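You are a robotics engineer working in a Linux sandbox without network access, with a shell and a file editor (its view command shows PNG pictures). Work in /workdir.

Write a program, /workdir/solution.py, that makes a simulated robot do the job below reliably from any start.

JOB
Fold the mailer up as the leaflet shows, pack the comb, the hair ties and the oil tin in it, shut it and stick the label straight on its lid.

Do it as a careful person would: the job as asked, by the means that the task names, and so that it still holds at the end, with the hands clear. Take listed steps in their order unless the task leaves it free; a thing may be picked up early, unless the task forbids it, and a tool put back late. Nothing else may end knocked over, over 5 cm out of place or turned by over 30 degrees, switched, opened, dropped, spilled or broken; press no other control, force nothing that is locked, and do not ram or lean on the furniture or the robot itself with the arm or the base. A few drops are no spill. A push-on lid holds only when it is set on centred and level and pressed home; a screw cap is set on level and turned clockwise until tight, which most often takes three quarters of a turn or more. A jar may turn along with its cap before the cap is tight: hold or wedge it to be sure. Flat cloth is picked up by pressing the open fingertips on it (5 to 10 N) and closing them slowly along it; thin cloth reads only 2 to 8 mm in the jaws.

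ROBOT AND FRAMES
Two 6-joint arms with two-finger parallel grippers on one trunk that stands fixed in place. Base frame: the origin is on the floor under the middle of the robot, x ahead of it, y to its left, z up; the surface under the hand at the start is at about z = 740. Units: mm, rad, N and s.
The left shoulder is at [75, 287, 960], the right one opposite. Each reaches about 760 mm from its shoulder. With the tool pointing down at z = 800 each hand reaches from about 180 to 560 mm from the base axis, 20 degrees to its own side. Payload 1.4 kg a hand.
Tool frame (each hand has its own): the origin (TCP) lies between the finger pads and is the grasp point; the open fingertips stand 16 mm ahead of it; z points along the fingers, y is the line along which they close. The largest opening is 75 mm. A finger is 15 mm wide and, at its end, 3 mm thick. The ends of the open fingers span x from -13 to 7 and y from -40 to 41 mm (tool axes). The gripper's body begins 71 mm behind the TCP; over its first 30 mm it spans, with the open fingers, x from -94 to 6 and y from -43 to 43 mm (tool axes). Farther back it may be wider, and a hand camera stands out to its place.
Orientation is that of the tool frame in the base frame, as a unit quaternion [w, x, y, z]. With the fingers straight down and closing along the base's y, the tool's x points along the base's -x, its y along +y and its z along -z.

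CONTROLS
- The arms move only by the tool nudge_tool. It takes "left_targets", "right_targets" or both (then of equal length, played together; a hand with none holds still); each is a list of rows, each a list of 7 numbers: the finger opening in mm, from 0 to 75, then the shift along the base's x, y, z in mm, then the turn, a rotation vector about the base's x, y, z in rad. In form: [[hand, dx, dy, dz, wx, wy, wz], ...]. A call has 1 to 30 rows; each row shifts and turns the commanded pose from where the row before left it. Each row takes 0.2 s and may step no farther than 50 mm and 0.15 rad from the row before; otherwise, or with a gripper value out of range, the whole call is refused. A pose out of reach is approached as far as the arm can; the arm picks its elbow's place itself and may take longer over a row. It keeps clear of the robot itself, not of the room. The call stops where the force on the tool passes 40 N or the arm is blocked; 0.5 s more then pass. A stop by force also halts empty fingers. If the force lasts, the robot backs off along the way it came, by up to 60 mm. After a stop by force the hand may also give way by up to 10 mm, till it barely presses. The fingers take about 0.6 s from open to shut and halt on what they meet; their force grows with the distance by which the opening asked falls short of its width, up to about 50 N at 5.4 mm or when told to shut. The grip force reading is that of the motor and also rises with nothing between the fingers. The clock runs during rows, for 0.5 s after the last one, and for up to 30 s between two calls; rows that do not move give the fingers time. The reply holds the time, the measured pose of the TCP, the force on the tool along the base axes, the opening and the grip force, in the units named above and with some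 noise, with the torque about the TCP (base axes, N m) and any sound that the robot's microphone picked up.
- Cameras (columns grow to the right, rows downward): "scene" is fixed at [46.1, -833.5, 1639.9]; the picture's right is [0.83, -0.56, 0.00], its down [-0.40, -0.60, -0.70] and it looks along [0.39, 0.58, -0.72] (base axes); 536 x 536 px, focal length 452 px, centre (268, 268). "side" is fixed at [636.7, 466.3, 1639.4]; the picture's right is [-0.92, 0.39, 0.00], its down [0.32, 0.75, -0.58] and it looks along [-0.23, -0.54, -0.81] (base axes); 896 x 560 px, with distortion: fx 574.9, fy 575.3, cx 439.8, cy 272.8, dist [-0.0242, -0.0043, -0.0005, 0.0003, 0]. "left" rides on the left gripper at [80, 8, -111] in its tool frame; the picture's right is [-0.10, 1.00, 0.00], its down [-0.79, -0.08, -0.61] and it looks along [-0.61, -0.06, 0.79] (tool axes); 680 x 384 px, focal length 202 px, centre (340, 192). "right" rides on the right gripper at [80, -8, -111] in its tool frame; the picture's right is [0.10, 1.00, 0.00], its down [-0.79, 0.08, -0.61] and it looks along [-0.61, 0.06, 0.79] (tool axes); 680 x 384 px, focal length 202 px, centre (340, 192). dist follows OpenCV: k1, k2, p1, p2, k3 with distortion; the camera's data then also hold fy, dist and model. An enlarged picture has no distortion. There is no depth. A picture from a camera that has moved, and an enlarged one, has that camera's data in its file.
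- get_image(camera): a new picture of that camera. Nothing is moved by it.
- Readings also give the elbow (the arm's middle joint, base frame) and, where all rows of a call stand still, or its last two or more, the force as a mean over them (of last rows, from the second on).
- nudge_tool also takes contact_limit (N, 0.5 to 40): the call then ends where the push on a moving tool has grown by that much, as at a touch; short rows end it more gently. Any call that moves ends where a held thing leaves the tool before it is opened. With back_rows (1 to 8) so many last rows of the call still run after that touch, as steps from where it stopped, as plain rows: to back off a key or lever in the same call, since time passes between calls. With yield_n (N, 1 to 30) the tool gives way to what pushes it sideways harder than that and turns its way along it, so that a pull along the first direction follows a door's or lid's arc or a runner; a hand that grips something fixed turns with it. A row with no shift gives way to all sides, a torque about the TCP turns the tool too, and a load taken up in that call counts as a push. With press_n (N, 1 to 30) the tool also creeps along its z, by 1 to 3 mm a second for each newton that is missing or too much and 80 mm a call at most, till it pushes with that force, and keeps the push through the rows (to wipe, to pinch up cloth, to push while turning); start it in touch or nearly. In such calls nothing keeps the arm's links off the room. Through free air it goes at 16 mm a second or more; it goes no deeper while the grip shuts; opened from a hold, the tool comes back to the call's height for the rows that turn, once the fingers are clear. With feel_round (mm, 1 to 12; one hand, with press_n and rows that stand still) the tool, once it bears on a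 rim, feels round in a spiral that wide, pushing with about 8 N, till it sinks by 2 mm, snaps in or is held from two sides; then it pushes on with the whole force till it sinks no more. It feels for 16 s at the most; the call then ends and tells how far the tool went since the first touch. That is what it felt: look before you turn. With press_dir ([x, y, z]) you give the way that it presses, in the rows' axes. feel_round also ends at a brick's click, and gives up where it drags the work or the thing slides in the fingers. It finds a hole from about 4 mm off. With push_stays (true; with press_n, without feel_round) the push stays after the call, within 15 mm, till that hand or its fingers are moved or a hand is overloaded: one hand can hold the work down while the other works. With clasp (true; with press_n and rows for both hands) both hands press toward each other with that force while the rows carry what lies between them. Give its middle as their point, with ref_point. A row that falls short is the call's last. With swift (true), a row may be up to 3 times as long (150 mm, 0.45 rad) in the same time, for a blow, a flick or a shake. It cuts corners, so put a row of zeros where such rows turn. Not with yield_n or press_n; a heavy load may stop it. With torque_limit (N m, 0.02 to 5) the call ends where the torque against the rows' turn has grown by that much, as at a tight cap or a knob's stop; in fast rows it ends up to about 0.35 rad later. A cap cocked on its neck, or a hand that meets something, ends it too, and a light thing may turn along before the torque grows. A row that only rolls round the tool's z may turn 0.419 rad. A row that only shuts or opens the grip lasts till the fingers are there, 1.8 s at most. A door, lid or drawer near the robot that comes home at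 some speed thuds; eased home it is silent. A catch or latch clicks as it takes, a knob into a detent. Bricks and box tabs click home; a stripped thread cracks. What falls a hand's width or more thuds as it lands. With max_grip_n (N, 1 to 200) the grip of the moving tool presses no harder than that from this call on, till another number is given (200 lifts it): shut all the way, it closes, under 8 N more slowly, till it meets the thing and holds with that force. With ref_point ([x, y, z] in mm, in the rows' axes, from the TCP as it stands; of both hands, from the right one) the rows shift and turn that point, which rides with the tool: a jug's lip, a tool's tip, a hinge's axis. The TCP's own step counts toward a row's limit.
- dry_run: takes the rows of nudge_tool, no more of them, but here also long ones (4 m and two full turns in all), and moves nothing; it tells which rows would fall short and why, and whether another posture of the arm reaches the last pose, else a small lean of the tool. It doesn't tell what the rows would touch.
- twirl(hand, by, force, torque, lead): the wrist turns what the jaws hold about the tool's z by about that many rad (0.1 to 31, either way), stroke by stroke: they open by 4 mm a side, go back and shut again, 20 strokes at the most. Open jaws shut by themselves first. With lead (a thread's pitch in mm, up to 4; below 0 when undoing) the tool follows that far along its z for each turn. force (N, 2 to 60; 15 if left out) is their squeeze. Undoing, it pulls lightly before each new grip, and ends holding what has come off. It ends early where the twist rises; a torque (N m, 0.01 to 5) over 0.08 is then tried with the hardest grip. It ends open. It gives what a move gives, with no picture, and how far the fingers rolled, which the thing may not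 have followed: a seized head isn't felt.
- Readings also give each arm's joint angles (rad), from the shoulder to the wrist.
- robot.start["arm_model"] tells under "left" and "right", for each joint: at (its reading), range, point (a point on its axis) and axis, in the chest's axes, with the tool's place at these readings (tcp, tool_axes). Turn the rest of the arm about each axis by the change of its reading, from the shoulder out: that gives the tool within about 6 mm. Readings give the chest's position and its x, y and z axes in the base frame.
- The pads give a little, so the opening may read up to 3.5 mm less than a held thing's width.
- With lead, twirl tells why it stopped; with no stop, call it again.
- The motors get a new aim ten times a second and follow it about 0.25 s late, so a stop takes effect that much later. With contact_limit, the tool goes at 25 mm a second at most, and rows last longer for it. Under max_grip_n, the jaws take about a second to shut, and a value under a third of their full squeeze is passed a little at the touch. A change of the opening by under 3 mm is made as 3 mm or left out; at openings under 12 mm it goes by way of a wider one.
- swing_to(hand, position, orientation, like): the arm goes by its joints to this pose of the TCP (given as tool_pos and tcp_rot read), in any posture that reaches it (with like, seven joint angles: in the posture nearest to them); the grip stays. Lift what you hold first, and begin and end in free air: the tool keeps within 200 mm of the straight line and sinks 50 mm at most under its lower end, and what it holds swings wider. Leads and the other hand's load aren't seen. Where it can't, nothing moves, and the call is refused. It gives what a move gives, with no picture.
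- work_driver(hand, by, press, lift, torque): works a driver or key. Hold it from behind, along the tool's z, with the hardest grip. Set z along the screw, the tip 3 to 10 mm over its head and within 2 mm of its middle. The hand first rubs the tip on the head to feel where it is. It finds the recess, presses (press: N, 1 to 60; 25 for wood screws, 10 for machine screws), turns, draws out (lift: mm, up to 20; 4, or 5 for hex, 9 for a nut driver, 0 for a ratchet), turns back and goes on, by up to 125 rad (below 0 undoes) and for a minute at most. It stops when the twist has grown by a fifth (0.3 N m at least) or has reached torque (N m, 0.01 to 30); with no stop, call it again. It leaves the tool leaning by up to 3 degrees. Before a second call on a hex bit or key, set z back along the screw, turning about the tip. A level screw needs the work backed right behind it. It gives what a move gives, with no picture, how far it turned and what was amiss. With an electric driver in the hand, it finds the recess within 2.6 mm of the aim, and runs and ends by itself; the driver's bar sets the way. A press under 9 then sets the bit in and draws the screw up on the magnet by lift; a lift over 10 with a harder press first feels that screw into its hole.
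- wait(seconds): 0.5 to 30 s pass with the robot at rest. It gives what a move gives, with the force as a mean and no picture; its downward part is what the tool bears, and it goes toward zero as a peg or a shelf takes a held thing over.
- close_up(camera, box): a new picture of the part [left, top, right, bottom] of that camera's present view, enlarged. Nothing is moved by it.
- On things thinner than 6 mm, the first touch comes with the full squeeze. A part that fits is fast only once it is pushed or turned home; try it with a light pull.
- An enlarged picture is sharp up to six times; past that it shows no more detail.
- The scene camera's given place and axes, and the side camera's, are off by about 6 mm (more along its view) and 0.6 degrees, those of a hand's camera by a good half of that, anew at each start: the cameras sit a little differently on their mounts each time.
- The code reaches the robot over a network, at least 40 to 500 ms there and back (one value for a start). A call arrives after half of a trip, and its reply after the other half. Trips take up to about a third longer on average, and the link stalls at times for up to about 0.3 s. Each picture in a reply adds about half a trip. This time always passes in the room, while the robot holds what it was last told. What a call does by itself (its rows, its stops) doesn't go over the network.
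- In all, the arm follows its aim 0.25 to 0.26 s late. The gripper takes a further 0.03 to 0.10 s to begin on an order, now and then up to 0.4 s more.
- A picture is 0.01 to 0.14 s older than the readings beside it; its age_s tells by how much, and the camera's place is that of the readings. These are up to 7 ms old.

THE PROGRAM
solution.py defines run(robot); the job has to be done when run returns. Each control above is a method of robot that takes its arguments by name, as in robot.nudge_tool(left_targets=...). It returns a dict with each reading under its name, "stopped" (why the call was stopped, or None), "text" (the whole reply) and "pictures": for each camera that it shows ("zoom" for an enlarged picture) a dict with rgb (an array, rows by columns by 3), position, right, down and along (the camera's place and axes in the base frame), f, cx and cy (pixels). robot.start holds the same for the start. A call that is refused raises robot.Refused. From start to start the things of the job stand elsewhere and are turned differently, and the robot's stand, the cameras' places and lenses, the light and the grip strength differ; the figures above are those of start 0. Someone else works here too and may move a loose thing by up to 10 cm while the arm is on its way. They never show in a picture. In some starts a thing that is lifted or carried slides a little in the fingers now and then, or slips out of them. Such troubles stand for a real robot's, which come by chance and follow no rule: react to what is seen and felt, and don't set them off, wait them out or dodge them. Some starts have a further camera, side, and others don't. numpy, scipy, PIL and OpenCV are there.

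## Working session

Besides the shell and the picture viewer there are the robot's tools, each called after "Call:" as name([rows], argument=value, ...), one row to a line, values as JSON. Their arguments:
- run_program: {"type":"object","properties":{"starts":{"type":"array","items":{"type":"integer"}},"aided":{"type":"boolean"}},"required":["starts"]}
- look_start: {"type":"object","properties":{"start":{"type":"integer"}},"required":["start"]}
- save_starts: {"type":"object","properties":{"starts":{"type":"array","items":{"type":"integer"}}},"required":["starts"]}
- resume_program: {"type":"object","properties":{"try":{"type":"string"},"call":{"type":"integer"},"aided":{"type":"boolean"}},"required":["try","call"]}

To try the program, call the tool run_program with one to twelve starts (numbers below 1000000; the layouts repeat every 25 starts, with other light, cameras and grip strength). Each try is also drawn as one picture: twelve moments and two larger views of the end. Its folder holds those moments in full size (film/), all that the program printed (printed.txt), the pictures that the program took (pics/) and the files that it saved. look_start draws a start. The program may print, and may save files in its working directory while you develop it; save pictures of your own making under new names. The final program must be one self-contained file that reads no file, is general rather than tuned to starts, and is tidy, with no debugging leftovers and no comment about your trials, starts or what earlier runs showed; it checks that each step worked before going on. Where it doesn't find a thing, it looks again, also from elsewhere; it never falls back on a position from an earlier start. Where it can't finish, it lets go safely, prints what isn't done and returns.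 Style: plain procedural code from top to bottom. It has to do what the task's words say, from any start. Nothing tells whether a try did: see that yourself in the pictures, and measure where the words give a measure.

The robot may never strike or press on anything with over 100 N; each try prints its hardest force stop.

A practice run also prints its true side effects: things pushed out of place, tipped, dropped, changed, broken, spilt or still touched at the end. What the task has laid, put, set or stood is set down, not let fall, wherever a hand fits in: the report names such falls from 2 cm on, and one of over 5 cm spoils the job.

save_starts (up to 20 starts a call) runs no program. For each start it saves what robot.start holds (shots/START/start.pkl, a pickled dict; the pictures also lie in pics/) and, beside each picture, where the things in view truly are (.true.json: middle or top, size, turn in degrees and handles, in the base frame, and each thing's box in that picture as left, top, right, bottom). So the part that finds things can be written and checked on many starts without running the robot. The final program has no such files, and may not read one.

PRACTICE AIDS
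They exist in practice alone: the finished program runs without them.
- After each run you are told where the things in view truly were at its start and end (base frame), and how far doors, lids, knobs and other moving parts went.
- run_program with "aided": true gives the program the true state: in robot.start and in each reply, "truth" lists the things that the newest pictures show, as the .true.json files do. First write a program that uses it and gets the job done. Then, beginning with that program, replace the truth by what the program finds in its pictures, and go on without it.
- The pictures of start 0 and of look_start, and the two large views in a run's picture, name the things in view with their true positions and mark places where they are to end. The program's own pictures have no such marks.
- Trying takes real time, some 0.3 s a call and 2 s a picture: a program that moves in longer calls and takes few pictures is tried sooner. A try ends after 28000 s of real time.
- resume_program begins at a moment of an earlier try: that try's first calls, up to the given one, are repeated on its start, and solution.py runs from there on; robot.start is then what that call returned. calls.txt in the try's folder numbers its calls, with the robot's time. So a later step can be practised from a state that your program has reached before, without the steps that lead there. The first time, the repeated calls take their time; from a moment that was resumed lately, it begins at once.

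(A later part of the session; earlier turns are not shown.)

```bash
cd /workdir && cat dev/box.py dev/j2.py
```

```text
def quad(x0,x1,y0,y1): return A([(x0,y0),(x1,y0),(x1,y1),(x0,y1)])
def symmetric(half): return A(half+[(-x,y) for x,y in half[::-1]])
def net():
    """The blank's panels: the parent, a point on the crease, the way out from it, and the outline."""
    panels={'base':(None,(0,0),(1,0),quad(-98.3,98.3,-59,59)),
     'front':('base',(0,-59),(0,-1),symmetric([(95,-59),(95,-124),(11,-124),(7,-116.5),(2,-114)])),
     'back':('base',(0,59),(0,1),quad(-95,95,59,124)),
     'lid':('back',(0,124),(0,1),quad(-87.2,87.2,124,238.6)),
     'flap':('lid',(0,238.6),(0,1),symmetric([(83.2,238.6),(83.2,275),(81.5,284),(76,292),(63,297)]))}
    ear=A([(95,62),(146,62),(150.5,67),(150.5,106),(126.5,119.2),(95,122)])
    for s in (1,-1):
        panels['front ear',s]=('front',(95*s,0),(s,0),ear*(s,-1))
        panels['back ear',s]=('back',(95*s,0),(s,0),ear*(s,1))
        panels['outer',s]=('base',(98.3*s,0),(s,0),quad(98.3*s,163.3*s,-60.5,60.5))
        panels['top',s]=(('outer',s),(163.3*s,0),(s,0),quad(163.3*s,170.2*s,-58,58))
        panels['inner',s]=(('top',s),(170.2*s,0),(s,0),A([(170.2,-56.7),(233.3,-53.6),(233.3,-42),(235.4,-41),(235.4,-21),(233.3,-20),(233.3,20),(235.4,21),(235.4,41),(233.3,42),(233.3,53.6),(170.2,56.7)])*(s,1))
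        panels['wing',s]=('lid',(87.2*s,0),(s,0),A([(87.2,125.5),(105,130),(118.3,139.7),(133.2,157.6),(143.6,174),(144,212),(87.2,232)])*(s,1))
    return panels
PANELS=net()
NAMES=list(PANELS)
def fold(name,angle):
    """A panel's frame in its parent's, at this bend."""
    _,at,out,_=PANELS[name]; R=rot(A(out[1],-out[0],0)*np.radians(angle)); o=A(*at,1.5)
    return T(R,o-R@o)
def panel_frame(name,bends):
    parent=PANELS[name][0]
    return np.eye(4) if parent is None else panel_frame(parent,bends)@fold(name,bends.get(name,0))
def panel_frames(B,bends):
    frames={}
    for name,panel in PANELS.items(): frames[name]=frames[panel[0]]@fold(name,bends.get(name,0)) if panel[0] else B
    return A(list(frames.values()))
def hangs_on(name,other): return name is not None and (name==other or hangs_on(PANELS[name][0],other))
def chart():
    """The panel's number at each half millimetre of the flat blank."""
    ids=np.full((1200,1200),-1,'i2')
    for k,(_,_,_,outline) in enumerate(PANELS.values()):
        cv2.fillPoly(ids,[np.round((outline+(300,200))*32).astype('i4')],k,shift=4)
    return ids
CHART=chart()
def panel_at(xy):
    i=np.clip((xy+(300,200))*2+0.5,0,1199).astype(int)
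    return CHART[i[...,1],i[...,0]]
def rims():
    """Points along the panels' edges: place, outward direction, panel, and whether the edge is cut."""
    found=[]
    for k,(_,_,_,outline) in enumerate(PANELS.values()):
        for a,b in zip(outline,np.roll(outline,-1,0)):
            length=np.linalg.norm(b-a); n=A(b[1]-a[1],a[0]-b[0])/length
            if length<10: continue
            for p in np.linspace(a,b,2*int(length/5.5)+1)[1::2]:
                out=n if panel_at(p-n*1.5)==k else -n
                found.append((*p,*out,k,panel_at(p+out)<0))
    found=A(found)
    return found[:,:2],found[:,2:4],found[:,4].astype(int),found[:,5]>0
RIM,RIM_OUT,RIM_PANEL,RIM_CUT=rims()
CREASE=0.021
def against(B,name,bends,p,angle,z,x,rest=0):
    """The waypoint that holds a panel at this angle against its crease, with the fingertips on its outer face at p."""
    _,at,out,outline=PANELS[name]; F=panel_frame(name,{**bends,name:angle}); length=np.ptp(outline@A(out[1],-out[0]))
    force=CREASE*length*np.clip(angle-rest,0,0.4*angle+8.4)/((A(p)-at)@out)
    return hand(B,pt(F,(*p,-2.5)),z,x,push=F[:3,2]*force)
def along(plan,angle):
    """A plan's other columns, at this value of its first."""
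    plan=A(plan); return [np.interp(angle,plan[:,0],column) for column in plan.T[1:]]
def anchor(h,p,z,x,w,force):
    """Pins the blank to the table with one hand."""
    swing(**{h:hand(S['B'],(*p,83),z,x,w)}); g=hand(look(),(*p,3),z,x,w)
    move(15,0,**{h:shifted(g,(0,0,7))}); move(3,1,**{h:[g,dict(g,push=A(0,0,-force))]}); rep('anchor',h)
def lever_front():
    """One finger bears on the base, the other takes the front wall's edge by friction, and the hand rolls about the first."""
    h='left'
    def at(roll,w=75,push=17): return hand(S['B'],(0,min(-48,w-114),3),lean(-90,roll),toward(180),w,(0,1,0),(0,0,-push))
    swing(2,left=shifted(at(-5),(0,0,60))); look(); g=at(-5,75,0)
    move(12,2,left=[shifted(g,(0,0,40)),shifted(g,(0,0,11))]); trim(h); move(3,0,left=[g,at(-5)])
    move(3,2,left=[at(-5,w) for w in (72,69,66,63,60)]); rp('shut',h)
    move(1,1,left=[at(-3,60),at(-2.5,57),at(3,57)]); rp('slow',h)
    move(5,1,left=[at(16,57),at(18,54),at(34,54),at(36,51),at(46,51)]); rp('rolled',h); hold(7)
    grip(h,60,200,0); move(8,0,left=[way(mix(aim(h),g['G'],0.15,g['pivot']),60,pivot=g['pivot']),shifted(g,(0,0,70),w=75)])
def push_front(rest):
    """Gets a fingertip under the lifted front wall and pushes it upright."""
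    anchor('left',(50,40),lean(-50,30),toward(180),0,18); B=look(); low=np.clip(48*np.sin(np.radians(rest))-2,8,20); edge=-59-65*np.cos(np.radians(rest))
    def free(y,z,x=78): return hand(B,(x,y,z),lean(85,30),toward(-5))
    def push(a,rest=rest): return against(B,'front',{},(78,-116),a,lean(85,30+a/9),toward(-5),rest)
    swing(right=free(edge-13,70)); move(10,1,right=[free(edge-13,low),free(edge+1,low)]); rep('under','right')
    move(6,1,right=[push(a) for a in np.linspace(rest+6,102,8)]); rep('pushed','right'); hold(4)
    move(10,0,right=[push(a,60) for a in (80,60,45)]+[free(-125,35),free(-125,100,85)]); lift_off('left'); withdraw('right')
def overbend_front(rest,top):
    """Pinches the front wall and bends it well over, so that it springs back upright."""
    h='left'; B1,B2=bench(340,70,-42),bench(365,50,-55); rest+=4
    def pinch(B,a,w=0,r=40,down=0): return dict(hand(B@panel_frame('front',{'front':a}),(25,-59-r,1.5),(0,1,0),(-1,0,0),w),push=A(0,0,-down))
    swing(2,left=pinch(S['B'],rest,50,105)); B=look(); move(10,2,left=[pinch(B,rest,50,90),pinch(B,rest,50)]); rep('round',h)
    if grip(h,0,200,3)>1.2:
        move(8,1,left=[pinch(between(B,B1,1.6*t),a,down=max(0,a-90)/12) for t in np.linspace(.2,1,5) for a in [rest+t*(135-rest)]]); rep('135',h)
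        move(5,2,left=pinch(B1,top,down=9)); rep('top',h); hold(8); rep('held',h); say('hand angle',np.degrees(np.arccos((B1[:3,:3].T@here(h)[:3,2])[1])))
        move(8,2,left=[pinch(B1,135,down=3),pinch(B1,115,down=1),pinch(B1,92),pinch(B2,90)]); S['B']=B=B2; rest=90
        S['bends'].update({('front ear',s):-14 for s in (1,-1)})
    grip(h,40,200,1); move(15,0,left=pinch(B,rest,40,110)); rep('off',h)
def raise_front():
    """Stands the front wall up."""
    angle,top=0,152
    for _ in range(15):
        if angle<15: slide(bench(375,50,-50)); withdraw('right'); lever_front(); angle=bend('front',18,10,'right')
        elif angle<42: push_front(angle); angle=bend('front',48,14,'right')
        elif angle<85 and top<158: overbend_front(angle,top); angle=bend('front',80,12,'right'); top+=3*(angle>75)
        else: break
    insist(angle>82,'the front wall will not stand')
def on_wall(F,w=0,down=0,up=0):
    """The grip on the front wall, near the end that is away from the work."""
    return shifted(hand(F@T(None,(0,-59,0))@T(Rx(2)),(-58,0,42),lean(0,22),toward(180),w),(0,0,up),push=A(0,0,-down))
def take_wall(h):
    """Takes hold of the mailer by its front wall."""
    for _ in range(4):
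        swing(2,**{h:on_wall(mirror(S['B'],-SIDE[h]),44,up=60)}); F=mirror(look(),-SIDE[h])
        move(12,2,**{h:[on_wall(F,44,up=45),on_wall(F,44)]})
        if 1.2<grip(h,0,200,2)<6: return rep('wall',h)
        leave_wall(h); look(free=(h,),reach=15)
    raise RuntimeError('the front wall cannot be gripped')
def leave_wall(h):
    move(8,0,**{h:way(aim(h))}); grip(h,36,200,1); move(15,0,**{h:way(aim(h)@T(None,(0,0,-50)))})
def drag(h,B1,down=0):
    """Draws the mailer by its front wall to a place, and holds it down there."""
    B=S['B']; move(12,3,**{h:[on_wall(mirror(between(B,B1,t),-SIDE[h]),up=5) for t in (0,0.25,0.5,0.75,1)]}); S['B']=B1
    move(4,2,**{h:[on_wall(mirror(B1,-SIDE[h]),down=force) for force in (0,down)]})
    rep('dragged',h)
def bring(h,B1,down=0):
    """Takes the front wall in this hand and draws the mailer to a place."""
    withdraw(OTHER[h]); take_wall(h); drag(h,B1,down)
def tipped(F,angle,edge): return F@T(None,(-edge,0,0))@T(Ry(-angle))@T(None,(edge,0,0))
def pull_back(rest):
    """Tips the blank so that the lid's left wing comes off the table, and pulls the back wall up by that wing."""
    h='left'; bring('right',bench(354,55,-52)); F=mirror(look(free=('left',)),-1); U=tipped(F,8,150); held=mirror(bench(354,55,-52),-1)
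    def pinch(wall,wing,twist,w=0,out=0): return hand(F@panel_frame(('wing',1),{'back':wall,('wing',1):wing}),(120+out,193,1.5),Rz(twist)@A(-1,0,0),Rz(twist)@A(0,-1,0),w)
    def pull(wall,wing,twist,rest=0):
        g=pinch(wall,wing,twist); M=F@panel_frame('back',{'back':wall})
        return dict(g,push=M[:3,2]*np.clip((wall-rest)*0.06,0,2.6),pivot=pt(np.linalg.inv(g['G'])@M,(120,124,1.5)))
    move(8,1,right=on_wall(tipped(held,8,150))); rep('tipped','right')
    g=hand(U@panel_frame('back',{'back':rest}),(122,193,4),lean(180,73),toward(-90),40); away=F[:3,0]
    swing(left=shifted(g,away*50+(0,0,60))); move(12,2,left=[shifted(g,away*45+(0,0,8)),g]); rep('round',h)
    if not 1.2<grip(h,0,15,3)<6:
        grip(h,40,200,1); move(12,1,left=shifted(g,away*55+(0,0,10))); move(8,1,right=on_wall(held)); return leave_wall('right')
    move(8,1,right=on_wall(held),left=pinch(max(8,rest),22,0)); rep('down',h); leave_wall('right')
    S['bends'].update({'back':max(8,rest),('wing',-1):22}); anchor('right',(-58,21),lean(144,35),toward(-11),0,18); F=mirror(look(),-1)
    move(8,1,left=[pull(*k) for k in ((30,16,0),(45,10,7),(60,5,15),(75,0,22),(92,-2,28)) if k[0]>rest]); hold(6); rep('raised',h)
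    move(8,1,left=[pull(70,2,20,50),pull(50,6,10,50)]); grip(h,30,200,1); move(10,1,left=pinch(50,6,10,30,60)); rep('let go',h)
    lift_off('right',by=90); S['bends']['wing',-1]=9
BEHIND=((45,-47,66,.45),(60,-48,64,.3),(75,-50,60,.1),(90,-50,55,0),(110,-45,45,0),(130,-45,35,0),(150,-45,25,0))
def overbend_back(sink):
    """Pins the blank, gets a fingertip behind the back wall and presses that well over, until the tip has sunk so far."""
    h='left'; anchor('right',(199,-8),lean(0,0),toward(-90),58,25); B=look()
    def free(p,az,tilt,dip=0): return hand(B,p,lean(az,tilt),toward(az-90)-(0,0,dip))
    def push(a,rest=44,down=0):
        az,tilt,dip=along(BEHIND,a); g=against(B,'back',{},(np.interp(a,(68,95),(-50,10)),116),a,lean(az,tilt),toward(az-90)-(0,0,dip),rest)
        return dict(g,push=g['push']-A(0,0,down+np.interp(a,(60,90,120),(0,1.2,0))))
    swing(left=free((-190,150,60),-10,65))
    move(10,1,left=[free((-170,140,24),-10,62),free((-120,130,24),-28,63,.25),free((-80,116,28),-40,65,.45),free((-50,104,32),-47,66,.45)]); rep('under',h)
    move(6,1,left=[push(a,down=max(0,a-110)/12) for a in (*range(50,140,10),139)]); rep('pushed',h)
    move(6,2,left=push(143,down=12)); rep('press',h); level=pt(here(h),TIP)[2]
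    for down in np.arange(14,22,0.7):
        move(6,2,left=push(143,down=down))
        if level-pt(here(h),TIP)[2]>sink: break
    rep('press %d'%down,h); move(6,1,left=push(148,down=5)); hold(12); rep('held',h)
    move(10,1,left=[push(a,88) for a in (135,120,100,85,70)]); move(15,0,left=free((-150,140,60),-25,60)); rise(120,30,h); lift_off('right'); rep('done',h)
    S['bends'].update({('back ear',s):-12 for s in (1,-1)})
def raise_back():
    """Stands the back wall up, with the lid on it."""
    angle,sink=0,5.3
    for _ in range(6):
        if angle<35: pull_back(angle); angle=bend('back',35,15,'right')
        elif angle<80:
            if offset(S['B'],bench(354,55,-52))[0]>25: bring('right',bench(354,55,-52)); leave_wall('right')
            overbend_back(sink); angle=bend('back',78,14,'right'); sink+=1
        else: break
    insist(angle>76,'the back wall will not stand'); look({(end+' ear',s):(-10,6) for end in ('front','back') for s in (1,-1)})
EARS={('back','right'):((358,150,-105),42,22,((-22,192,64,-60),(5,192,64,-63),(25,190,63,-70),(45,187,62,-70),(65,180,62,-60),(85,170,62,-45),(105,160,56,-30),(125,150,50,-30),(145,140,50,-42))),
      ('back','left'):((375,-70,-75),42,22,((-22,190,62,-48),(5,190,62,-48),(25,182,57,-48),(45,172,52,-46),(65,162,50,-45),(85,160,50,-32),(105,160,50,-30),(125,150,50,-30),(145,150,55,-30)))}
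FRONT_EAR=40,34,((-30,160,40,-15),(10,162,42,-13),(45,170,45,-7),(80,180,45,0),(115,185,45,4),(150,190,42,7))
ROLL_AT={'right':(378,130,-90),'left':(385,-65,-88)}
EARS.update({('front',h):(ROLL_AT[h],*FRONT_EAR) for h in HANDS})
def slant(az,tilt,roll):
    """Pointing direction and camera side: at no roll the camera hangs under the hand."""
    z=lean(az,tilt); return z,rot(z*np.radians(roll))@lean(az,tilt-90)
def sweep_ear(h,end,top):
    """Pushes an ear round with a fingertip, well past square, while the other hand holds the mailer."""
    _,r,u,plan=EARS[end,h]; F=mirror(S['B'],SIDE[h]); back=end=='back'; walls={'front':88,'back':np.clip(S['bends']['back'],82,88)}
    def tip(a,rest=0,out=0,up=0):
        g=against(F,(end+' ear',1),walls,(95+r+out,(59+u)*(1 if back else -1)),a,*slant(*along(plan,a)),rest)
        return shifted(g,(0,0,up*back),push=g['push'])
    first=min(plan[0][0],S['bends'][end+' ear',SIDE[h]]-12)
    swing(**{h:tip(first-6,out=28)}); move(12,1,**{h:tip(first)}); rep('at',h)
    move(7,1,**{h:[tip(a,up=np.interp(a,(-10,40,90,130),(0,6,4,-3))) for a in np.linspace(10,top,12)]}); hold(7); rep('held',h)
    move(7,1,**{h:[tip(a,88,up=up) for a,up in ((130,-8),(110,-13),(92,-13))]})
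    move(10,0,**{h:[tip(72,88,up=-8),shifted(tip(72,88),F[:3,0]*25+(0,0,10))]}); rep('off',h)
def fold_ears(h):
    """Folds in the two ears on this hand's side; the other hand is left holding the front wall."""
    withdraw(h); take_wall(OTHER[h])
    for end in ('back','front'):
        name=end+' ear',SIDE[h]; drag(OTHER[h],bench(*EARS[end,h][0]),14); look(free=(h,))
        for top in (142,147,152):
            sweep_ear(h,end,top); S['bends'][name]=88; withdraw(h)
            if bend(name,87,42)>76: break
        insist(S['bends'][name]>70,f'the {h} {end} ear will not stay in'); S['bends'][name]=88
def clear_wing(h):
    """Pushes a wing that leans forward back in line with the lid."""
    F=mirror(S['B'],SIDE[h])
    def tip(y,x=135): return hand(F,(x,y,138),lean(125,55),toward(-60))
    swing(**{h:tip(20,150)}); move(8,2,**{h:[tip(45),tip(76)]}); hold(5); move(8,1,**{h:[tip(45),tip(30,160)]}); S['bends']['wing',SIDE[h]]=0
CURL=((8,8,50,12),(20,25,50,12),(35,45,42,12),(50,60,25,25),(65,70,5,60),(78,85,0,75),(86,105,0,75),(88,122,0,66))
def side_bends(s,outer,top,inner): return {('outer',s):outer,('top',s):top,('inner',s):inner}
def curl_side(h):
    """Tips the mailer, gets a finger under the side's far end and rolls it up and over the ears."""
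    o=OTHER[h]; F=mirror(S['B'],SIDE[h]); R=Rx(27); held=mirror(bench(*ROLL_AT[h]),SIDE[h])
    def finger(outer,over,tilt,w):
        M=panel_frame(('inner',1),side_bends(1,outer,over/2,over/2))
        return hand(F,pt(M,(218,-26,-2)),R@lean(180,tilt),R@toward(-90),w,(-1,0,1),M[:3,2]*min(2.5,over/50))
    g=finger(*CURL[0]); swing(**{h:shifted(g,F[:3,0]*40+(0,0,45))}); move(8,1,**{o:on_wall(tipped(held,8.5,100))}); rep('tipped',o)
    move(12,2,**{h:[shifted(g,F[:3,0]*30),g]}); rep('under',h)
    move(8,1,**{o:on_wall(held,down=12)}); rep('down',h); F=mirror(look({n:(a,5) for n,a in side_bends(SIDE[h],8,1,1).items()}),SIDE[h])
    move(6,1,**{h:[finger(*k) for k in CURL[1:]]}); rep('curled',h); S['bends'].update(side_bends(SIDE[h],88,65,65))
def curl_again(h):
    """Rolls a side that has sprung open back over the ears: the outer finger raises it, then the inner one comes down on it."""
    F=mirror(S['B'],SIDE[h]); first=S['bends']['outer',SIDE[h]]-8
    def finger(outer,tilt,w,out=0):
        M=panel_frame(('outer',1),{('outer',1):outer})
        return hand(F,pt(M,(152,-20,-2-out)),Rx(24)@lean(180,tilt),Rx(24)@toward(-90),w,(1,0,0),M[:3,2]*1.5*(out==0))
    swing(**{h:shifted(finger(first,40,75,8),(0,0,50))}); move(8,1,**{h:finger(first,40,75,8)}); rp('at',h)
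    move(5,1,**{h:[finger(*k) for k in ((first+8,40,75),(72,36,75),(88,32,70),(89,15,58),(89,0,48))]}); rp('again',h)
    S['bends'].update(side_bends(SIDE[h],88,65,65))
def right_wall(h):
    """Pinches the folded back ear and draws the back wall upright by it."""
    F=mirror(S['B'],SIDE[h]); sag=np.clip(S['bends']['back'],74,86)
    def pinch(wall,w,up=0,down=0):
        R=Rx(wall-54); p=pt(panel_frame(('back ear',1),{'back':wall,('back ear',1):90}),(135,91,1.5))
        return hand(F,p+R@A(0,0,up),R@lean(0,0),R@toward(-90),w,push=(0,0,-down))
    swing(**{h:pinch(sag,40,60)}); move(8,2,**{h:pinch(sag,40)}); rp('round',h)
    if 1.2<grip(h,0,200,2)<6: rp('got',h); move(4,2,**{h:[pinch(90,0),pinch(92,0,down=4)]}); rp('righted',h); hold(3); move(4,1,**{h:pinch(90,0)})
    grip(h,30,200,1); rp('open',h); move(10,0,**{h:pinch(90,30,60)}); rp('off',h)
def lock_side(h):
    """Shuts the hand on the rolled side while it slides down it, which takes the tabs to their slots, and draws them in."""
    F=mirror(look(),SIDE[h]); home=S['clicks']+2
    def astride(w,z,down=0,out=0): return hand(F,(100+out,-20,z),Rx(24)@lean(0,0),Rx(24)@toward(-90),w,(1,0,0),(0,0,-down))
    move(5,1,**{h:astride(45,48)}); rp('a',h)
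    move(3,2,**{h:[astride(34,38,3),astride(29,18,3)]}); rp('b',h)
    move(2,3,**{h:[astride(24,13,4),astride(15,11,4),dict(astride(10,11,4),w=0)]}); rp('squeezed',h)
    move(4,2,**{h:[astride(11,14),astride(11,38)]}); rp('up',h); move(3,3,**{h:dict(astride(10,38),w=7.7)})
    for z,down in ((32,8),(28,14),(24,18),(20,20)):
        if S['clicks']>=home or pt(here(h),TIP)[2]<TABLE+12: break
        move(2,1,**{h:dict(astride(10,z,down),w=7.7)})
    rp('slid %d'%down,h); move(3,1,**{h:way(here(h),7.7)})
    move(6,2,**{h:[astride(24,24,out=7),astride(70,30,out=40)]}); rise(65,15,h); rp('risen',h)
def press_side(h,y):
    """Presses on the side's top until its tabs click home."""
    F=mirror(S['B'],SIDE[h])
    def top(z,force=0): return hand(F,(91,y,z),Rx(18)@lean(180,35),toward(-70),push=(0,0,-force))
    move(15,0,**{h:top(95)}); move(8,2,**{h:top(76)}); move(3,2,**{h:[top(70,1),top(68,17)]}); rep('pressed',h); hold(2)
    move(8,1,**{h:[top(70),top(110)]})
def roll_side(h):
    """Rolls one side over its ears and locks it, while the other hand holds the front wall."""
    s=SIDE[h]; home=S['clicks']+2; sprung={('outer',s):(70,16),('top',s):(55,16),('inner',s):(75,14)}
    if S['bends']['back']<87: right_wall(h); bend('back',85,4)
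    if S['bends'].get(('wing',s),0)>3: clear_wing(h); look()
    for attempt in range(3):
        if attempt: look(sprung); curl_again(h)
        else: curl_side(h)
        lock_side(h)
        if S['clicks']>=home: S['bends'].update(side_bends(s,90,90,90)); look()
        else: look(sprung)
        for y in (-20,5,-28) if S['bends']['outer',s]>80 else ():
            press_side(h,y)
            if S['clicks']>=home: break
        if S['clicks']>=home: break
    insist(S['clicks']>=home,f'the {h} side does not lock'); S['bends'].update({'back':90,**side_bends(s,90,90,90)})
    leave_wall(OTHER[h]); withdraw(h); insist(bend(('outer',s),85,12,h)>82,f'the {h} side does not stay locked')
def fold_sides():
    for h in ('right','left'): fold_ears(h); roll_side(h)
```

```bash
cd /workdir && cat dev/j1.py dev/j3.py dev/j4.py dev/main.py dev/dbg.py
```

```text
GOODS={'comb':(560,(0,3),0),'hair ties':(340,(30,-13),5),'oil tin':(440,(-42,-14),6)}
def footprint(name,F):
    """Points that fill a thing's outline on the table."""
    length,breadth,_=SIZES[name]; grid=np.mgrid[-1:1:9j,-1:1:5j].reshape(2,-1).T
    if name=='oil tin': grid=grid/np.maximum(np.linalg.norm(grid,axis=1,keepdims=True),1)
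    return pt(F,np.c_[grid*(length,breadth)/2,0*grid[:,0]])[:,:2]
def elbow_room(name,F):
    """How far a thing at F would lie from the other goods and from the mailer."""
    others=[footprint(other,G) for other,G in S['goods'].items() if other!=name]
    card=[pt(M,np.c_[RIM,0*RIM_PANEL][RIM_PANEL==k])[:,:2] for k,M in enumerate(panel_frames(S['B'],S['bends']))]
    return cdist(footprint(name,F),np.vstack(others+card)).min()
def radial(h,F): return heading(F[:3,3]-ARM[h]['pt'][0])
def round_thing(F,tilt,z=7,w=75): return hand(F,(2,0,z),lean(0,tilt),toward(180),w)
def grasp(name,F,tilts):
    """The thing's frame, turned away from the left arm, and the first of these tilts at which that arm can take it; or None."""
    if name=='oil tin': F=station(*F[:2,3],radial('left',F))
    elif F[:3,0]@toward(radial('left',F))<0: F=F@T(Rz(180))
    return next(((F,tilt) for tilt in tilts if reachable('left',round_thing(F,tilt),round_thing(F,tilt,80))),None)
def holds_thing(name): return abs(width('left')-SIZES[name][1]+1.5)<6
def take_up(name,tilts):
    """Lifts one of the goods a little with the left hand. Gives its frame and the hand's tilt, or None if it is out of reach."""
    for _ in range(8):
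        plan=grasp(name,S['goods'][name],tilts)
        if plan is None: return None
        swing(3,left=round_thing(*plan,80)); S['goods'][name]=find(name,plan[0]); closer=grasp(name,S['goods'][name],plan[1:])
        if closer is None or np.any(A(offset(plan[0],closer[0]))>15) or gap(aim('left'),round_thing(*plan,80)['G'])[0]>5: continue
        move(12,3,left=[round_thing(*closer,45),round_thing(*closer)]); trim('left')
        if pt(here('left'),TIP)[2]<TABLE+13: grip('left',0,15,6)
        rep('got '+name,'left')
        if holds_thing(name): rise(30,10,'left')
        if holds_thing(name): return closer
        grip('left',75); rise(80,20,'left'); S['goods'][name]=find(name,closer[0])
    raise RuntimeError(f'the {name} will not stay in the hand')
TILTS=(22,10,32,0,40,-15)
def draw_in(name):
    """Draws a thing that lies too far off nearer: with a fingertip behind it, or else by its near end."""
    F=S['goods'][name]; az=radial('left',F); length,breadth,_=SIZES[name]
    if name=='oil tin': F=station(*F[:2,3],az)
    turn=90*round((az-heading(F[:3,0]))/90); F=F@T(Rz(turn)); half=(breadth if turn%180 else length)/2
    def hook(F,tilt,z=6,out=0): return hand(WORLD,pt(F,(half+18+out,0,z-TABLE)),lean(az,tilt),toward(az+90))
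    def nip(F,tilt,z=6,out=0): return round_thing(F@T(None,(9-half,0,0)),tilt,z+3,None)
    ways=[(hook,tilt) for tilt in (25,38,45,52,58)]+[(nip,tilt) for tilt in (40,45,48,50) if turn%180==0]
    reach,tilt=next(((reach,tilt) for reach,tilt in ways if reachable('left',reach(F,tilt),reach(F,tilt,60))),(None,None))
    insist(reach,f'the {name} is out of reach')
    def fine(F1): return min(elbow_room(name,between(F,F1,t)) for t in (.3,.6,1))>min(12,elbow_room(name,F)-3)
    ends=[T(None,toward((az+radial('left',F@T(None,(400,0,0))))/2+180+turn)*far)@F for far in (50,80,110,140,170) for turn in (0,-20,20,-40,40)]
    F1=next((F1 for F1 in ends if fine(F1) and grasp(name,T(None,toward(az)*20)@F1,(32,22))),ends[10])
    swing(3,left=dict(reach(F,tilt,60),w=0 if reach is hook else 75)); S['goods'][name]=find(name,F)
    if offset(F,S['goods'][name])[0]>8: return
    move(8,2,left=[reach(F,tilt,25),reach(F,tilt)]); grip('left',0,15,4); rep('draw %d'%offset(F,F1)[0],'left')
    move(8,2,left=[reach(between(F,F1,t),tilt,6,-10) for t in (0.3,1)]); rep('drawn','left')
    if reach is nip: grip('left',75,200,2)
    move(12,0,left=[reach(F1,tilt,14),reach(F1,tilt,70)]); S['goods'][name]=find(name,F1)
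def parked(name):
    F=S['goods'][name]
    fine=footprint(name,F)[:,1].min()>385 and elbow_room(name,F)>14 and grasp(name,F,TILTS[:1])
    return bool(fine) and abs(F[0,3]-GOODS[name][0])<abs(berth(name,TILTS[0])[0,3]-GOODS[name][0])+45
def berth(name,tilt):
    """A free place for a thing, to the left of the work."""
    places=[station(x,y,yaw) for x in range(315,630,15) for y in (430,455,480) for yaw in (10,35,60)]
    places.sort(key=lambda F:abs(F[0,3]-GOODS[name][0])+2*abs(F[1,3]-450)+heading(F[:3,0]))
    for F in places:
        if footprint(name,F)[:,1].min()>395 and elbow_room(name,F)>24 and grasp(name,F,(tilt,)) and grasp(name,F,TILTS[:1]): return F
    raise RuntimeError(f'there is no room to put the {name} aside')
def put_aside(name,F,tilt):
    """Carries the thing in the left hand low over the table to a free place."""
    F1=S['goods'][name]=berth(name,tilt)
    move(20,0,left=round_thing(F1,tilt,37,0))
    if not holds_thing(name): grip('left',75); rise(60,20,'left'); S['goods'][name]=find(name); return
    move(8,2,left=round_thing(F1,tilt,6,0)); rep('set '+name,'left'); grip('left',75,200,2); rise(75,25,'left'); S['goods'][name]=find(name,F1)
def park(name):
    for _ in range(6):
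        if parked(name): return
        plan=take_up(name,TILTS)
        if plan: put_aside(name,*plan)
        else: draw_in(name)
    insist(parked(name),f'the {name} is in the way')
def clear_table():
    """Puts the goods aside, within the left hand's reach."""
    tilts={name:(grasp(name,F,TILTS) or (F,90))[1] for name,F in S['goods'].items()}
    for name in sorted(GOODS,key=lambda name:(tilts[name],-S['goods'][name][1,3])): park(name)
HOLDS=[(s*x,y) for s in (1,-1) for x,y in ((110,20),(110,-20),(195,0),(120,90),(120,-90),(55,180))]+[(0,-90),(0,20),(0,140),(0,215)]
def on_blank(h,B,p,z,push=(0,0,0)): return hand(WORLD,pt(B,(*p,z-TABLE)),lean(90*SIDE[h],15),toward(180+60*SIDE[h]),0,push=push)
def plan_slide(B,B1):
    """A point on the blank for each hand, by which they can slide it from B to B1; or None."""
    path=[between(B,B1,t) for t in np.linspace(0,1,6)]
    tracks={p:A([pt(F,(*p,0)) for F in path]) for p in HOLDS}
    def strain(h,p): return np.abs(np.linalg.norm((tracks[p]-ARM[h]['pt'][0])[:,:2],axis=1)-370).max()
    fit={h:[p for p in HOLDS if strain(h,p)<150 and reachable(h,*(on_blank(h,F,p,3) for F in (B,B1)))] for h in HANDS}
    pairs=[(a,b) for a in fit['left'] for b in fit['right'] if (tracks[a]-tracks[b])[:,1].min()>140 and math.dist(a,b)>180]
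    return min((dict(zip(HANDS,pair)) for pair in pairs),key=lambda holds:sum(strain(*item) for item in holds.items()),default=None)
def off_feeder(B,B1):
    """Whether the flat blank gets from B to B1 without coming nearer to the feeder than it may."""
    def apart(F): return distance(corners(F,{}),S['blocks'][:1]).min()
    return min(apart(between(B,B1,t)) for t in np.linspace(0.2,1,5))>min(20,apart(B)-2)
def slide(goal):
    """Slides the flat blank to a place under two fingertips, in as many stages as that takes."""
    for _ in range(9):
        B=look(free=HANDS); far,turn=offset(B,goal)
        if far<10 and turn<4: return
        stages=[T(None,(0,aside,0))@between(B,goal,share) for share in (1,.6,.4,.25,.15) for aside in (0,50)[:1+(share<1)] if share*turn<70]
        B1,holds=next(((B1,holds) for B1 in stages if off_feeder(B,B1) and (holds:=plan_slide(B,B1))),(None,None))
        insist(holds,'the blank cannot be slid into place'); say('slide',B[:2,3],heading(B[:3,0]),B1[:2,3],heading(B1[:3,0]),holds)
        def drawn(h,t):
            F,p=between(B,B1,t),holds[h]
            return on_blank(h,F,p,3,3.5*unit(pt(between(B,B1,t+.05),(*p,0))-pt(between(B,B1,t-.05),(*p,0)))-(0,0,5))
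        swing(**{h:on_blank(h,B,holds[h],70) for h in HANDS})
        if offset(B,look())[0]>10: continue
        move(12,2,**{h:[on_blank(h,B,holds[h],6),on_blank(h,B,holds[h],3,(0,0,-5))] for h in HANDS})
        move(8,3,**{h:[drawn(h,t) for t in np.linspace(0,1,6)] for h in HANDS})
        move(15,0,**{h:[on_blank(h,B1,holds[h],4),on_blank(h,B1,holds[h],100)] for h in HANDS}); S['B']=B1; look(reach=18)
    raise RuntimeError('the blank will not slide into place')
def bench(x,y,yaw):
    """A place to work on the mailer. Those for work on its right side keep away from a feeder that stands close."""
    return station(x,y+(y>0)*np.clip(S['label'][1,3]+285,0,40),yaw)
def in_mailer(F):
    x,y,_=pt(np.linalg.inv(S['B']),F[:3,3]); return abs(x)<85 and abs(y)<58
def set_in(name):
    """Carries the thing in the left hand into the mailer and sets it down. Tells whether it stayed in the hand so long."""
    h='left'; _,(x,y),roll=GOODS[name]; length,breadth,_=SIZES[name]
    def at(y,z,roll,w=None,push=0): return dict(hand(S['B'],(x+2,y,z),Rx(-roll)@lean(0,TILTS[0]),toward(180),push=(0,0,-push)),w=w)
    ARM[h]['load']=[(*(TIP+Ry(TILTS[0])@A(k*(length-breadth)/2,0,0)),breadth/2) for k in (-1,1)]
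    swing(2,left=at(-5,110,0)); ARM[h]['load']=[]
    if not holds_thing(name): grip(h,75); return False
    look(); move(12,1,left=[at(-5,80,0),at(y,40,roll)]); move(5,2,left=[at(y,12,roll),at(y,10,roll,push=2)]); rep('set',h)
    grip(h,breadth+7,200,2); move(6,1,left=at(y,32,roll))
    if name=='comb':
        move(8,3,left=at(-26,32,8,0)); move(6,1,left=at(-26,11,8)); move(5,2,left=[at(-16,11,4),at(17,11,-10)]); rep('pushed',h); move(8,0,left=at(5,25,-5))
    move(15,0,left=[at(-5,80,0),at(-5,130,0,75)])
    return True
def pack():
    """Puts the goods into the mailer, side by side."""
    bring('right',station(360,40,-42)); leave_wall('right'); withdraw('right'); look(free=('right',))
    for name,(_,place,_) in GOODS.items():
        for _ in range(4):
            if in_mailer(S['goods'][name]): break
            if not take_up(name,TILTS[:1]): park(name)
            elif set_in(name): S['goods'][name]=S['B']@T(None,(*place,0)); goods_truth(name)
            else: S['goods'][name]=find(name)
        insist(in_mailer(S['goods'][name]),f'the {name} is not in the mailer')
UP={'front':90,'back':90}
def crease(h,name,p,z,x,top,seconds):
    """Pinches a panel of the upright lid and bends it about its crease. Tells whether it got hold of it."""
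    F=mirror(S['B'],SIDE[h]); own=(name[0],SIDE[h]) if name!='flap' else name; rest=S['bends'].get(own,0)
    lid={**UP,'back':S['bends']['back'],'lid':S['bends'].get('lid',0)}
    def pinch(a,w=0,out=0): return hand(F@panel_frame(name,{**lid,name:a}),A(*p,1.5)-unit(z)*out,z,x,w)
    swing(**{h:pinch(rest,44,55)}); move(10,2,**{h:pinch(rest,44)}); got=1.2<grip(h,0,200,2)<6; rep('pinch',h)
    if got:
        lid={**UP,'lid':-1}; move(9,2,**{h:[pinch(a) for a in np.linspace(rest,top,8)[1:]]}); hold(seconds); rep('held',h)
        rest=0.58*top; move(12,1,**{h:[pinch(a) for a in np.linspace(top,rest,4)[1:]]})
    grip(h,30,200,1); move(14,0,**{h:pinch(rest,30,55)}); rep('off',h)
def flatten_wing(h):
    """Sweeps a half-bent wing round with one finger and squeezes it flat on the lid."""
    F=mirror(S['B'],SIDE[h])
    def finger(a,w,out=0,force=0):
        M=panel_frame(('wing',1),{**UP,'lid':-1,('wing',1):a})
        return hand(F,pt(M,(131,188,-1))+(out,0,0),lean(180,64),toward(0),w,(0,-1,0),M[:3,2]*force)
    first=min(55,S['bends']['wing',SIDE[h]]-3)
    swing(**{h:finger(first,60,45)}); move(10,1,**{h:finger(first,60,8)}); rep('at',h)
    move(6,1,**{h:[finger(a,w,0,force) for a,w,force in ((70,60,1),(90,60,2),(110,58,2.5),(130,50,2.5),(145,38,2))]}); rep('swept',h)
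    move(3,3,**{h:finger(162,22,0,1)}); hold(7); rep('flat',h)
    move(8,1,**{h:[finger(150,40),finger(125,54),finger(100,60),finger(85,60,10),finger(85,60,50)]}); rep('off',h)
def fold_wings():
    """Folds both wings of the lid past square, so that they go inside the walls."""
    for h,place in (('left',(365,-60,-85)),('right',(365,70,-90))):
        bring(OTHER[h],bench(*place),14); name='wing',SIDE[h]; angle=bend(name,S['bends'].get(name,0),6,h)
        for _ in range(5):
            if angle<40: crease(h,('wing',1),(125,193),(-.87,-.5,0),(0,-1,0),100,5); angle=bend(name,45,20,h)
            elif angle<92: flatten_wing(h); angle=bend(name,90,16,h)
            else: break
        insist(angle>86,f'the {h} wing will not stay folded'); leave_wall(OTHER[h])
def on_side(F,z,force=0,out=0): return hand(F,(91+out,-14,z),Rx(35)@lean(180,33),toward(-90),push=(0,0,-force))
def pin():
    """Pins the mailer with the right hand on the top of its right side."""
    swing(2,right=on_side(S['B'],110,0,10)); B=look()
    move(8,2,right=on_side(B,76)); move(3,2,right=[on_side(B,70,1),on_side(B,68,22)]); rep('anchor','right')
def tuck_in():
    """Brings the lid down between the left hand's fingers, with the flap bent under, and presses it home."""
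    h='left'; F=mirror(look(),-1)
    def span(lid,flap,b,a,over,off,force,down=0):
        bends={**UP,'lid':lid,'flap':flap}; L,M=panel_frame('lid',bends),panel_frame('flap',bends)
        rear,front=pt(L,(5,238.6-a,-over)),pt(M,(5,238.6+b,-off)); y=unit(rear-front)
        return hand(F,front,np.cross(y,(1,0,0))*.8-(.6,0,0),(1,0,0),min(75,np.linalg.norm(rear-front)),-y,M[:3,2]*force-(0,0,down))
    lid,flap=S['bends'].get('lid',0),S['bends']['flap']+2
    swing(left=shifted(span(lid,flap,38,10,22,8,0),(0,0,40))); move(10,1,left=span(lid,flap,38,10,22,4,0)); rep('at',h)
    for k in ((15,64,38,15,16,0,1.2),(26,80,38,22,12,0,2.8),(34,98,38,28,8,0,4.2),(38,113,38,30,6,0,5)): move(4,2,left=span(max(k[0],lid),max(k[1],flap),*k[2:]))
    rep('bent',h); hold(4)
    for k in ((52,114,38,30,3,0,4.6),(63,114,38,30,0,0,4.6),(72,112,38,30,-2,0,4.4),(76,102,30,30,0,14,0,1),(82,95,30,30,0,30,0,2)): move(4,2,left=span(*k)); rep('shut %d %d'%k[:2],h)
    move(8,0,right=[on_side(S['B'],70),on_side(S['B'],110,0,30)])
    move(4,2,left=[span(90,90,30,30,0,34,0,3),span(90,90,30,30,0,34,0,12)]); hold(8); rep('home',h); lift_off(h); withdraw(*HANDS)
def shut():
    """Folds the flap and shuts the lid with it inside."""
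    for _ in range(3):
        bring('right',station(393,-30,-55)); leave_wall('right'); pin()
        for _ in range(3):
            if bend('flap',S['bends'].get('flap',0),15,'left')>40: break
            crease('left','flap',(55,274),(-.57,-.82,0),(1,-1,0),88,6); S['bends']['flap']=45
        insist(S['bends']['flap']>35,'the flap will not stay folded'); tuck_in()
        look({'lid':(70,20),'flap':(80,15)},HANDS)
        if S['bends']['lid']>86: return
    raise RuntimeError('the lid will not stay shut')
def see_label(F):
    """How the label lies within the plane of the frame F, where it is expected; or None."""
    middle=station(500,0,0); flat=middle@T(None,(0,0,SIZES['label'][2]))@np.linalg.inv(F)
    seen=[patch for shot in snaps(F[:3,3],70) for patch in blobs(dict(shot,C=flat@shot['C']),'label') if offset(middle,patch[1])[0]<30]
    misfit,G=min(seen,key=lambda patch:patch[0],default=(99,None)); saw_label(F,seen)
    if misfit<16: return T(Rz(heading(G[:3,0])%180-90),G[:3,3]-middle[:3,3])
def at_label(L,az,tilt,back=0,up=0,w=0):
    """The pinch on the label's free end in the feeder, from this azimuth."""
    return hand(L,A(-19*toward(az)[0],-24,75+up)-toward(az)*back,lean(az,tilt),toward(az-90 if az<100 else az+90),w)
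def with_label(F,az,w=0,back=0):
    """The same pinch, with the label flat between the jaws in the frame F."""
    return hand(F,A(-19*toward(az)[0],-24,0)-toward(az)*back,toward(az),toward(az-90 if az<100 else az+90),w)
def label_place(B): return B@T(None,(20,0,66))
def over_lid(B,up,bow=34):
    """The label's frame when it slopes down to its place on the lid, its far edge so high over that."""
    return label_place(B)@T(None,(0,40,up))@T(Rx(-bow))@T(None,(0,-64,0))@T(Rx(bow-34))@T(None,(0,24,0))
def peel():
    """Takes the label off the feeder with the right hand. Gives the azimuth of the pinch."""
    for _ in range(4):
        withdraw('right'); find_feeder(S['label']); L=S['label']
        ways=[(az,tilt) for tilt in (57,48,64,40) for az in (50,70,90,130,110)]
        side=next((side for side in ways if reachable('right',at_label(L,*side),at_label(L,*side,30),at_label(L,*side,0,90))),None)
        insist(side,'the label is out of reach'); say('peel',side)
        swing(2,right=at_label(L,*side,30,5,34)); move(8,2,right=at_label(L,*side,w=34)); trim('right'); grip('right',0,200,3); rep('pinch label','right')
        move(5,1,right=at_label(L,*side,3,20)); move(8,1,right=at_label(L,*side,0,90))
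        left=spot(snaps(pt(L,(0,0,75)),90),'label',L)
        if left is None or offset(L,left)[0]>20: return side[0]
    raise RuntimeError('the label will not come off the feeder')
def lay_label(az):
    """Lines the label up over the lid, sets its far edge down, has the left hand press that, and lets it fall flat."""
    ARM['right']['load']=[(0,0,45,35)]; swing(right=with_label(over_lid(S['B'],60),az)); ARM['right']['load']=[]
    B=look(); L=label_place(B); slip=T(Rz(-3.5),(3,0,0))
    def held(up,bow=34,w=0,back=0): return with_label(over_lid(B,up,bow)@np.linalg.inv(slip),az,w,back)
    def tip(z,force=0): return hand(L,(0,32,z),lean(-15,20),toward(150),push=(0,0,-force))
    swing(3,left=hand(L,(-30,45,130),lean(-5,22),toward(160),75)); seen=False
    for _ in range(4):
        move(8,2,right=[held(35),held(12)]); trim('right'); off=see_label(over_lid(B,12))
        if off is None: continue
        seen=True; slip=slip@off
        if np.all(A(offset(np.eye(4),off))<(2.5,1.2)): break
    insist(seen,'the label is not in the hand')
    move(3,2,right=[held(0,bow) for bow in (34,28,24)]); label_truth('laid')
    swing(left=tip(50)); move(8,1,left=tip(8)); move(2,2,left=[tip(2),tip(1,3)]); label_truth('pressed')
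    grip('right',12,200,2); move(4,2,right=held(0,24,12,30)); label_truth('out'); move(10,1,right=held(50,24,12,70)); lift_off('left'); withdraw(*HANDS)
def stick_label():
    """Sticks the label on the lid and presses it down all along."""
    lay_label(peel()); L=label_place(look())
    def dab(y,z,force=0): return hand(L,(0,y,z),lean(90,15),toward(-90),32,push=(0,0,-force))
    swing(right=dab(35,40))
    for y in range(35,-36,-10): move(5,1,right=[dab(y,8),dab(y,1),dab(y,0,8)]); move(5,0,right=dab(y,8))
    lift_off('right'); withdraw('right'); peer('left',L[:3,3],0); off=see_label(label_place(look())); label_truth('end')
    insist(off is not None and offset(np.eye(4),off)[1]<6,'the label is not seen to lie straight on the lid')
def let_go():
    """Frees whatever the hands hold or press, and takes them away."""
    for h in HANDS:
        try:
            resync(h); move(8,0,**{h:way(here(h))}); grip(h,min(75,width(h)+30),200,2)
            move(12,0,**{h:way(aim(h)@T(None,(0,0,-50)))}); withdraw(h)
        except (RuntimeError,S['robot'].Refused) as trouble: print(f'The {h} hand stays where it is: {trouble}')
def run(robot):
    steps=[('finding the things',survey),('putting the goods aside',clear_table),('the front wall',raise_front),('the back wall',raise_back),
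           ('the right ears',lambda:fold_ears('right')),('the right side',lambda:roll_side('right')),('the left ears',lambda:fold_ears('left')),('the left side',lambda:roll_side('left')),
           ('packing',pack),('the wings',fold_wings),('shutting the lid',shut),('the label',stick_label)]
    steps=begin(robot,steps) #dbg
    for k,(name,step) in enumerate(steps):
        try: mark(name); step()
        except (RuntimeError,robot.Refused) as trouble:
            failed(name,trouble)
            print(f'Stopped: {trouble}. Not done: '+', '.join(name for name,_ in steps[k:])+'.'); let_go(); return
    withdraw(*HANDS); mark('end')
import os,pickle,time,json,traceback
np.set_printoptions(suppress=True,linewidth=250,precision=1)
TRUTH={}; OPT=json.load(open('/workdir/opt.json'))
def say(*a):
    with open('out.txt','a') as f: print('%d/%.0f'%(S.get('calls',0),S.get('clock',0)),*[np.round(x,1) if isinstance(x,(np.ndarray,float)) else x for x in a],file=f)
def note(r,cam=None):
    S['calls']=S.get('calls',0)+1; S['clock']=r.get('clock',S.get('clock',0))
    for t in r.get('truth') or []: TRUTH[t['name']]=dict(t,at=S['calls'])
    if r.get('stopped'): say('STOPPED',r['stopped'][:90])
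    x=[l[:170] for l in r['text'].split('\n') if l and not l.startswith(('clock','left_','right_','chest','stops so far','stopped in','left joints','right joints','truth'))]
    if x and 'left_width' in r: say('TEXT',x)
    if cam: S['npic']=S.get('npic',0)+1
def short(n): return ''.join(w[0] for w in n.split()[1:]) if n!='mailer lid' else 'lid'
def angles(): return ' '.join(('%s=%.0f'%(short(n),t['now'])) for n,t in sorted(TRUTH.items()) if 'now' in t and not (S.get('late') and abs(t['now']-90)<5 and re.search('ear|er wall|top',n)) and abs(t['now'])>2 and t['at']==S['calls'])
def tpose(n):
    t=TRUTH[n]; return S.get('off',np.eye(4))@T(Rz(t['yaw']),(*t['centre'][:2],740))
def dB(B,B1): t=np.linalg.inv(B)@B1; return A(t[0,3],t[1,3],heading(t[:3,0])).round().astype(int)
def tie_truth(n):
    if TRUTH: S['off']=np.eye(4); say('views',n,'frame off',dB(S['B'],tpose('mailer'))); S['off']=S['B']@np.linalg.inv(tpose('mailer'))
def rep(tag,h):
    I=np.linalg.inv(S['B']); p=TIP; f=lambda v:v.round().astype(int)
    say(tag,h[0],f(pt(I@here(h),p)),'e',f(pt(I@here(h),p)-pt(I@aim(h),p)),'F',f(I[:3,:3]@A(S['r'][h+'_ft_force'])),'w',width(h),'o',f(pt(I@here(OTHER[h]),p)-pt(I@aim(OTHER[h]),p)),'B',dB(S['B'],tpose('mailer')) if TRUTH else '',angles())
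def key(n):
    w=n.split()[1:]; s={'left':-1,'right':1}.get(w[0]); n=' '.join(w[1:] if s else w)
    n={'front wall':'front','back wall':'back','tuck flap':'flap','outer wall':'outer','inner wall':'inner','wall top':'top','lid wing':'wing'}.get(n,n)
    return (n,s) if s else n
def nm(k): return k if isinstance(k,str) else k[0].replace(' ear','E')+'-+'[k[1]>0]
def saw(fit,spread,wide):
    tb={key(n):t['now'] for n,t in TRUTH.items() if 'now' in t and t['at']>S['calls']-5}
    o=' '.join('%s %.0f(%.0f)%s'%(nm(k),fit['bends'][k],fit['doubt'][k],'/%.0f'%tb[k] if k in tb else '') for k in NAMES[1:] if k in spread or k in tb and abs(tb[k]-fit['bends'][k])>5)
    S['looks']=S.get('looks',0)+1
    say('LOOK%d'%S['looks'],''.join(s['name'][:2] for s in fit['shots']),'r%d n%d s%.2f b%.1f'%(wide,fit['count'],fit['share'],fit['blur']),'mv',dB(S['B'],fit['B']),'err',dB(tpose('mailer'),fit['B']) if TRUTH else '',o)
    pickle.dump(dict(npic=S['npic'],shots=[{k:s[k] for k in('name','C','f','centre','size','slack')} for s in fit['shots']],C0=[camera_pose(s['name']) for s in fit['shots']],B=fit['B'],bends=fit['bends'],B0=S['B'],bends0=S['bends'],spread=spread,wide=wide,balls=arm_balls(),Bt=tpose('mailer') if TRUTH else None,tb=tb),open('looks.pkl','ab'))
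def found(name,F):
    say('FOUND',name,F[:2,3],round(heading(F[:3,0])),'mis %.1f'%S['misfit'],'err',dB(tpose(name),F) if name in TRUTH else '','pic',S['npic']); return F
def goods_truth(name):
    if TRUTH: say('IN',name,dB(tpose('mailer'),tpose(name)),TRUTH[name]['centre'][2],TRUTH[name]['tilt'])
def mark(name):
    say('MARK',name,'cpu %.0f'%time.process_time(),time.strftime('%H:%M:%S'))
    if name=='packing': S['late']=1
    pickle.dump((ARM,{k:v for k,v in S.items() if k not in('robot','r')},TRUTH),open('mark_%s.pkl'%name.replace(' ','_'),'wb'))
    if name==OPT.get('stop'): raise SystemExit
def failed(name,trouble):
    say('FAILED',name,trouble,[f.name for f in traceback.extract_tb(trouble.__traceback__)][1:])
    if OPT.get('halt'): raise SystemExit
def begin(robot,steps):
    if 'arm_model' in robot.start and robot.start['clock']<1: setup(robot); S['calls']=-1; note(robot.start); return steps
    arm,st,tr=pickle.load(open('/workdir/runs/%s/mark_%s.pkl'%(OPT['run'],OPT['from'].replace(' ','_')),'rb')); ARM.update(arm); S.update(st,robot=robot,r=robot.start,npic=0); TRUTH.update(tr)
    return steps[[n for n,_ in steps].index(OPT['from']):]
def label_truth(tag):
    if TRUTH: t=TRUTH['label']; say('LABEL',tag,dB(tpose('mailer'),tpose('label')),t['tilt'],t['foot_top_z'],angles())
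def saw_label(F,seen):
    say('SEELABEL',[(round(m,1),*np.round(G[:2,3]-(500,0),1).tolist(),round(heading(G[:3,0])%180-90,1)) for m,G in sorted(seen,key=lambda p:p[0])[:5]]); label_truth('seen')
    pickle.dump(dict(npic=S['npic'],F=F,C={n:camera_pose(n) for n in S['lenses']},balls=arm_balls()),open('labels.pkl','ab'))
def rp(tag,h):
    I=np.linalg.inv(S['B']); f=lambda v:','.join(map(str,v.round().astype(int))); k=h[0]
    say(tag,f(pt(I@here(h),TIP)),'e',f(pt(I@here(h),TIP)-pt(I@aim(h),TIP)),'F',f(I[:3,:3]@A(S['r'][h+'_ft_force'])),'w',width(h),S['r'][h+'_finger_force'],'B',f(dB(S['B'],tpose('mailer'))),' '.join(x for x in angles().split() if re.match('bw|fw|lid|%s(iw|ow|wt)'%k,x)))
```

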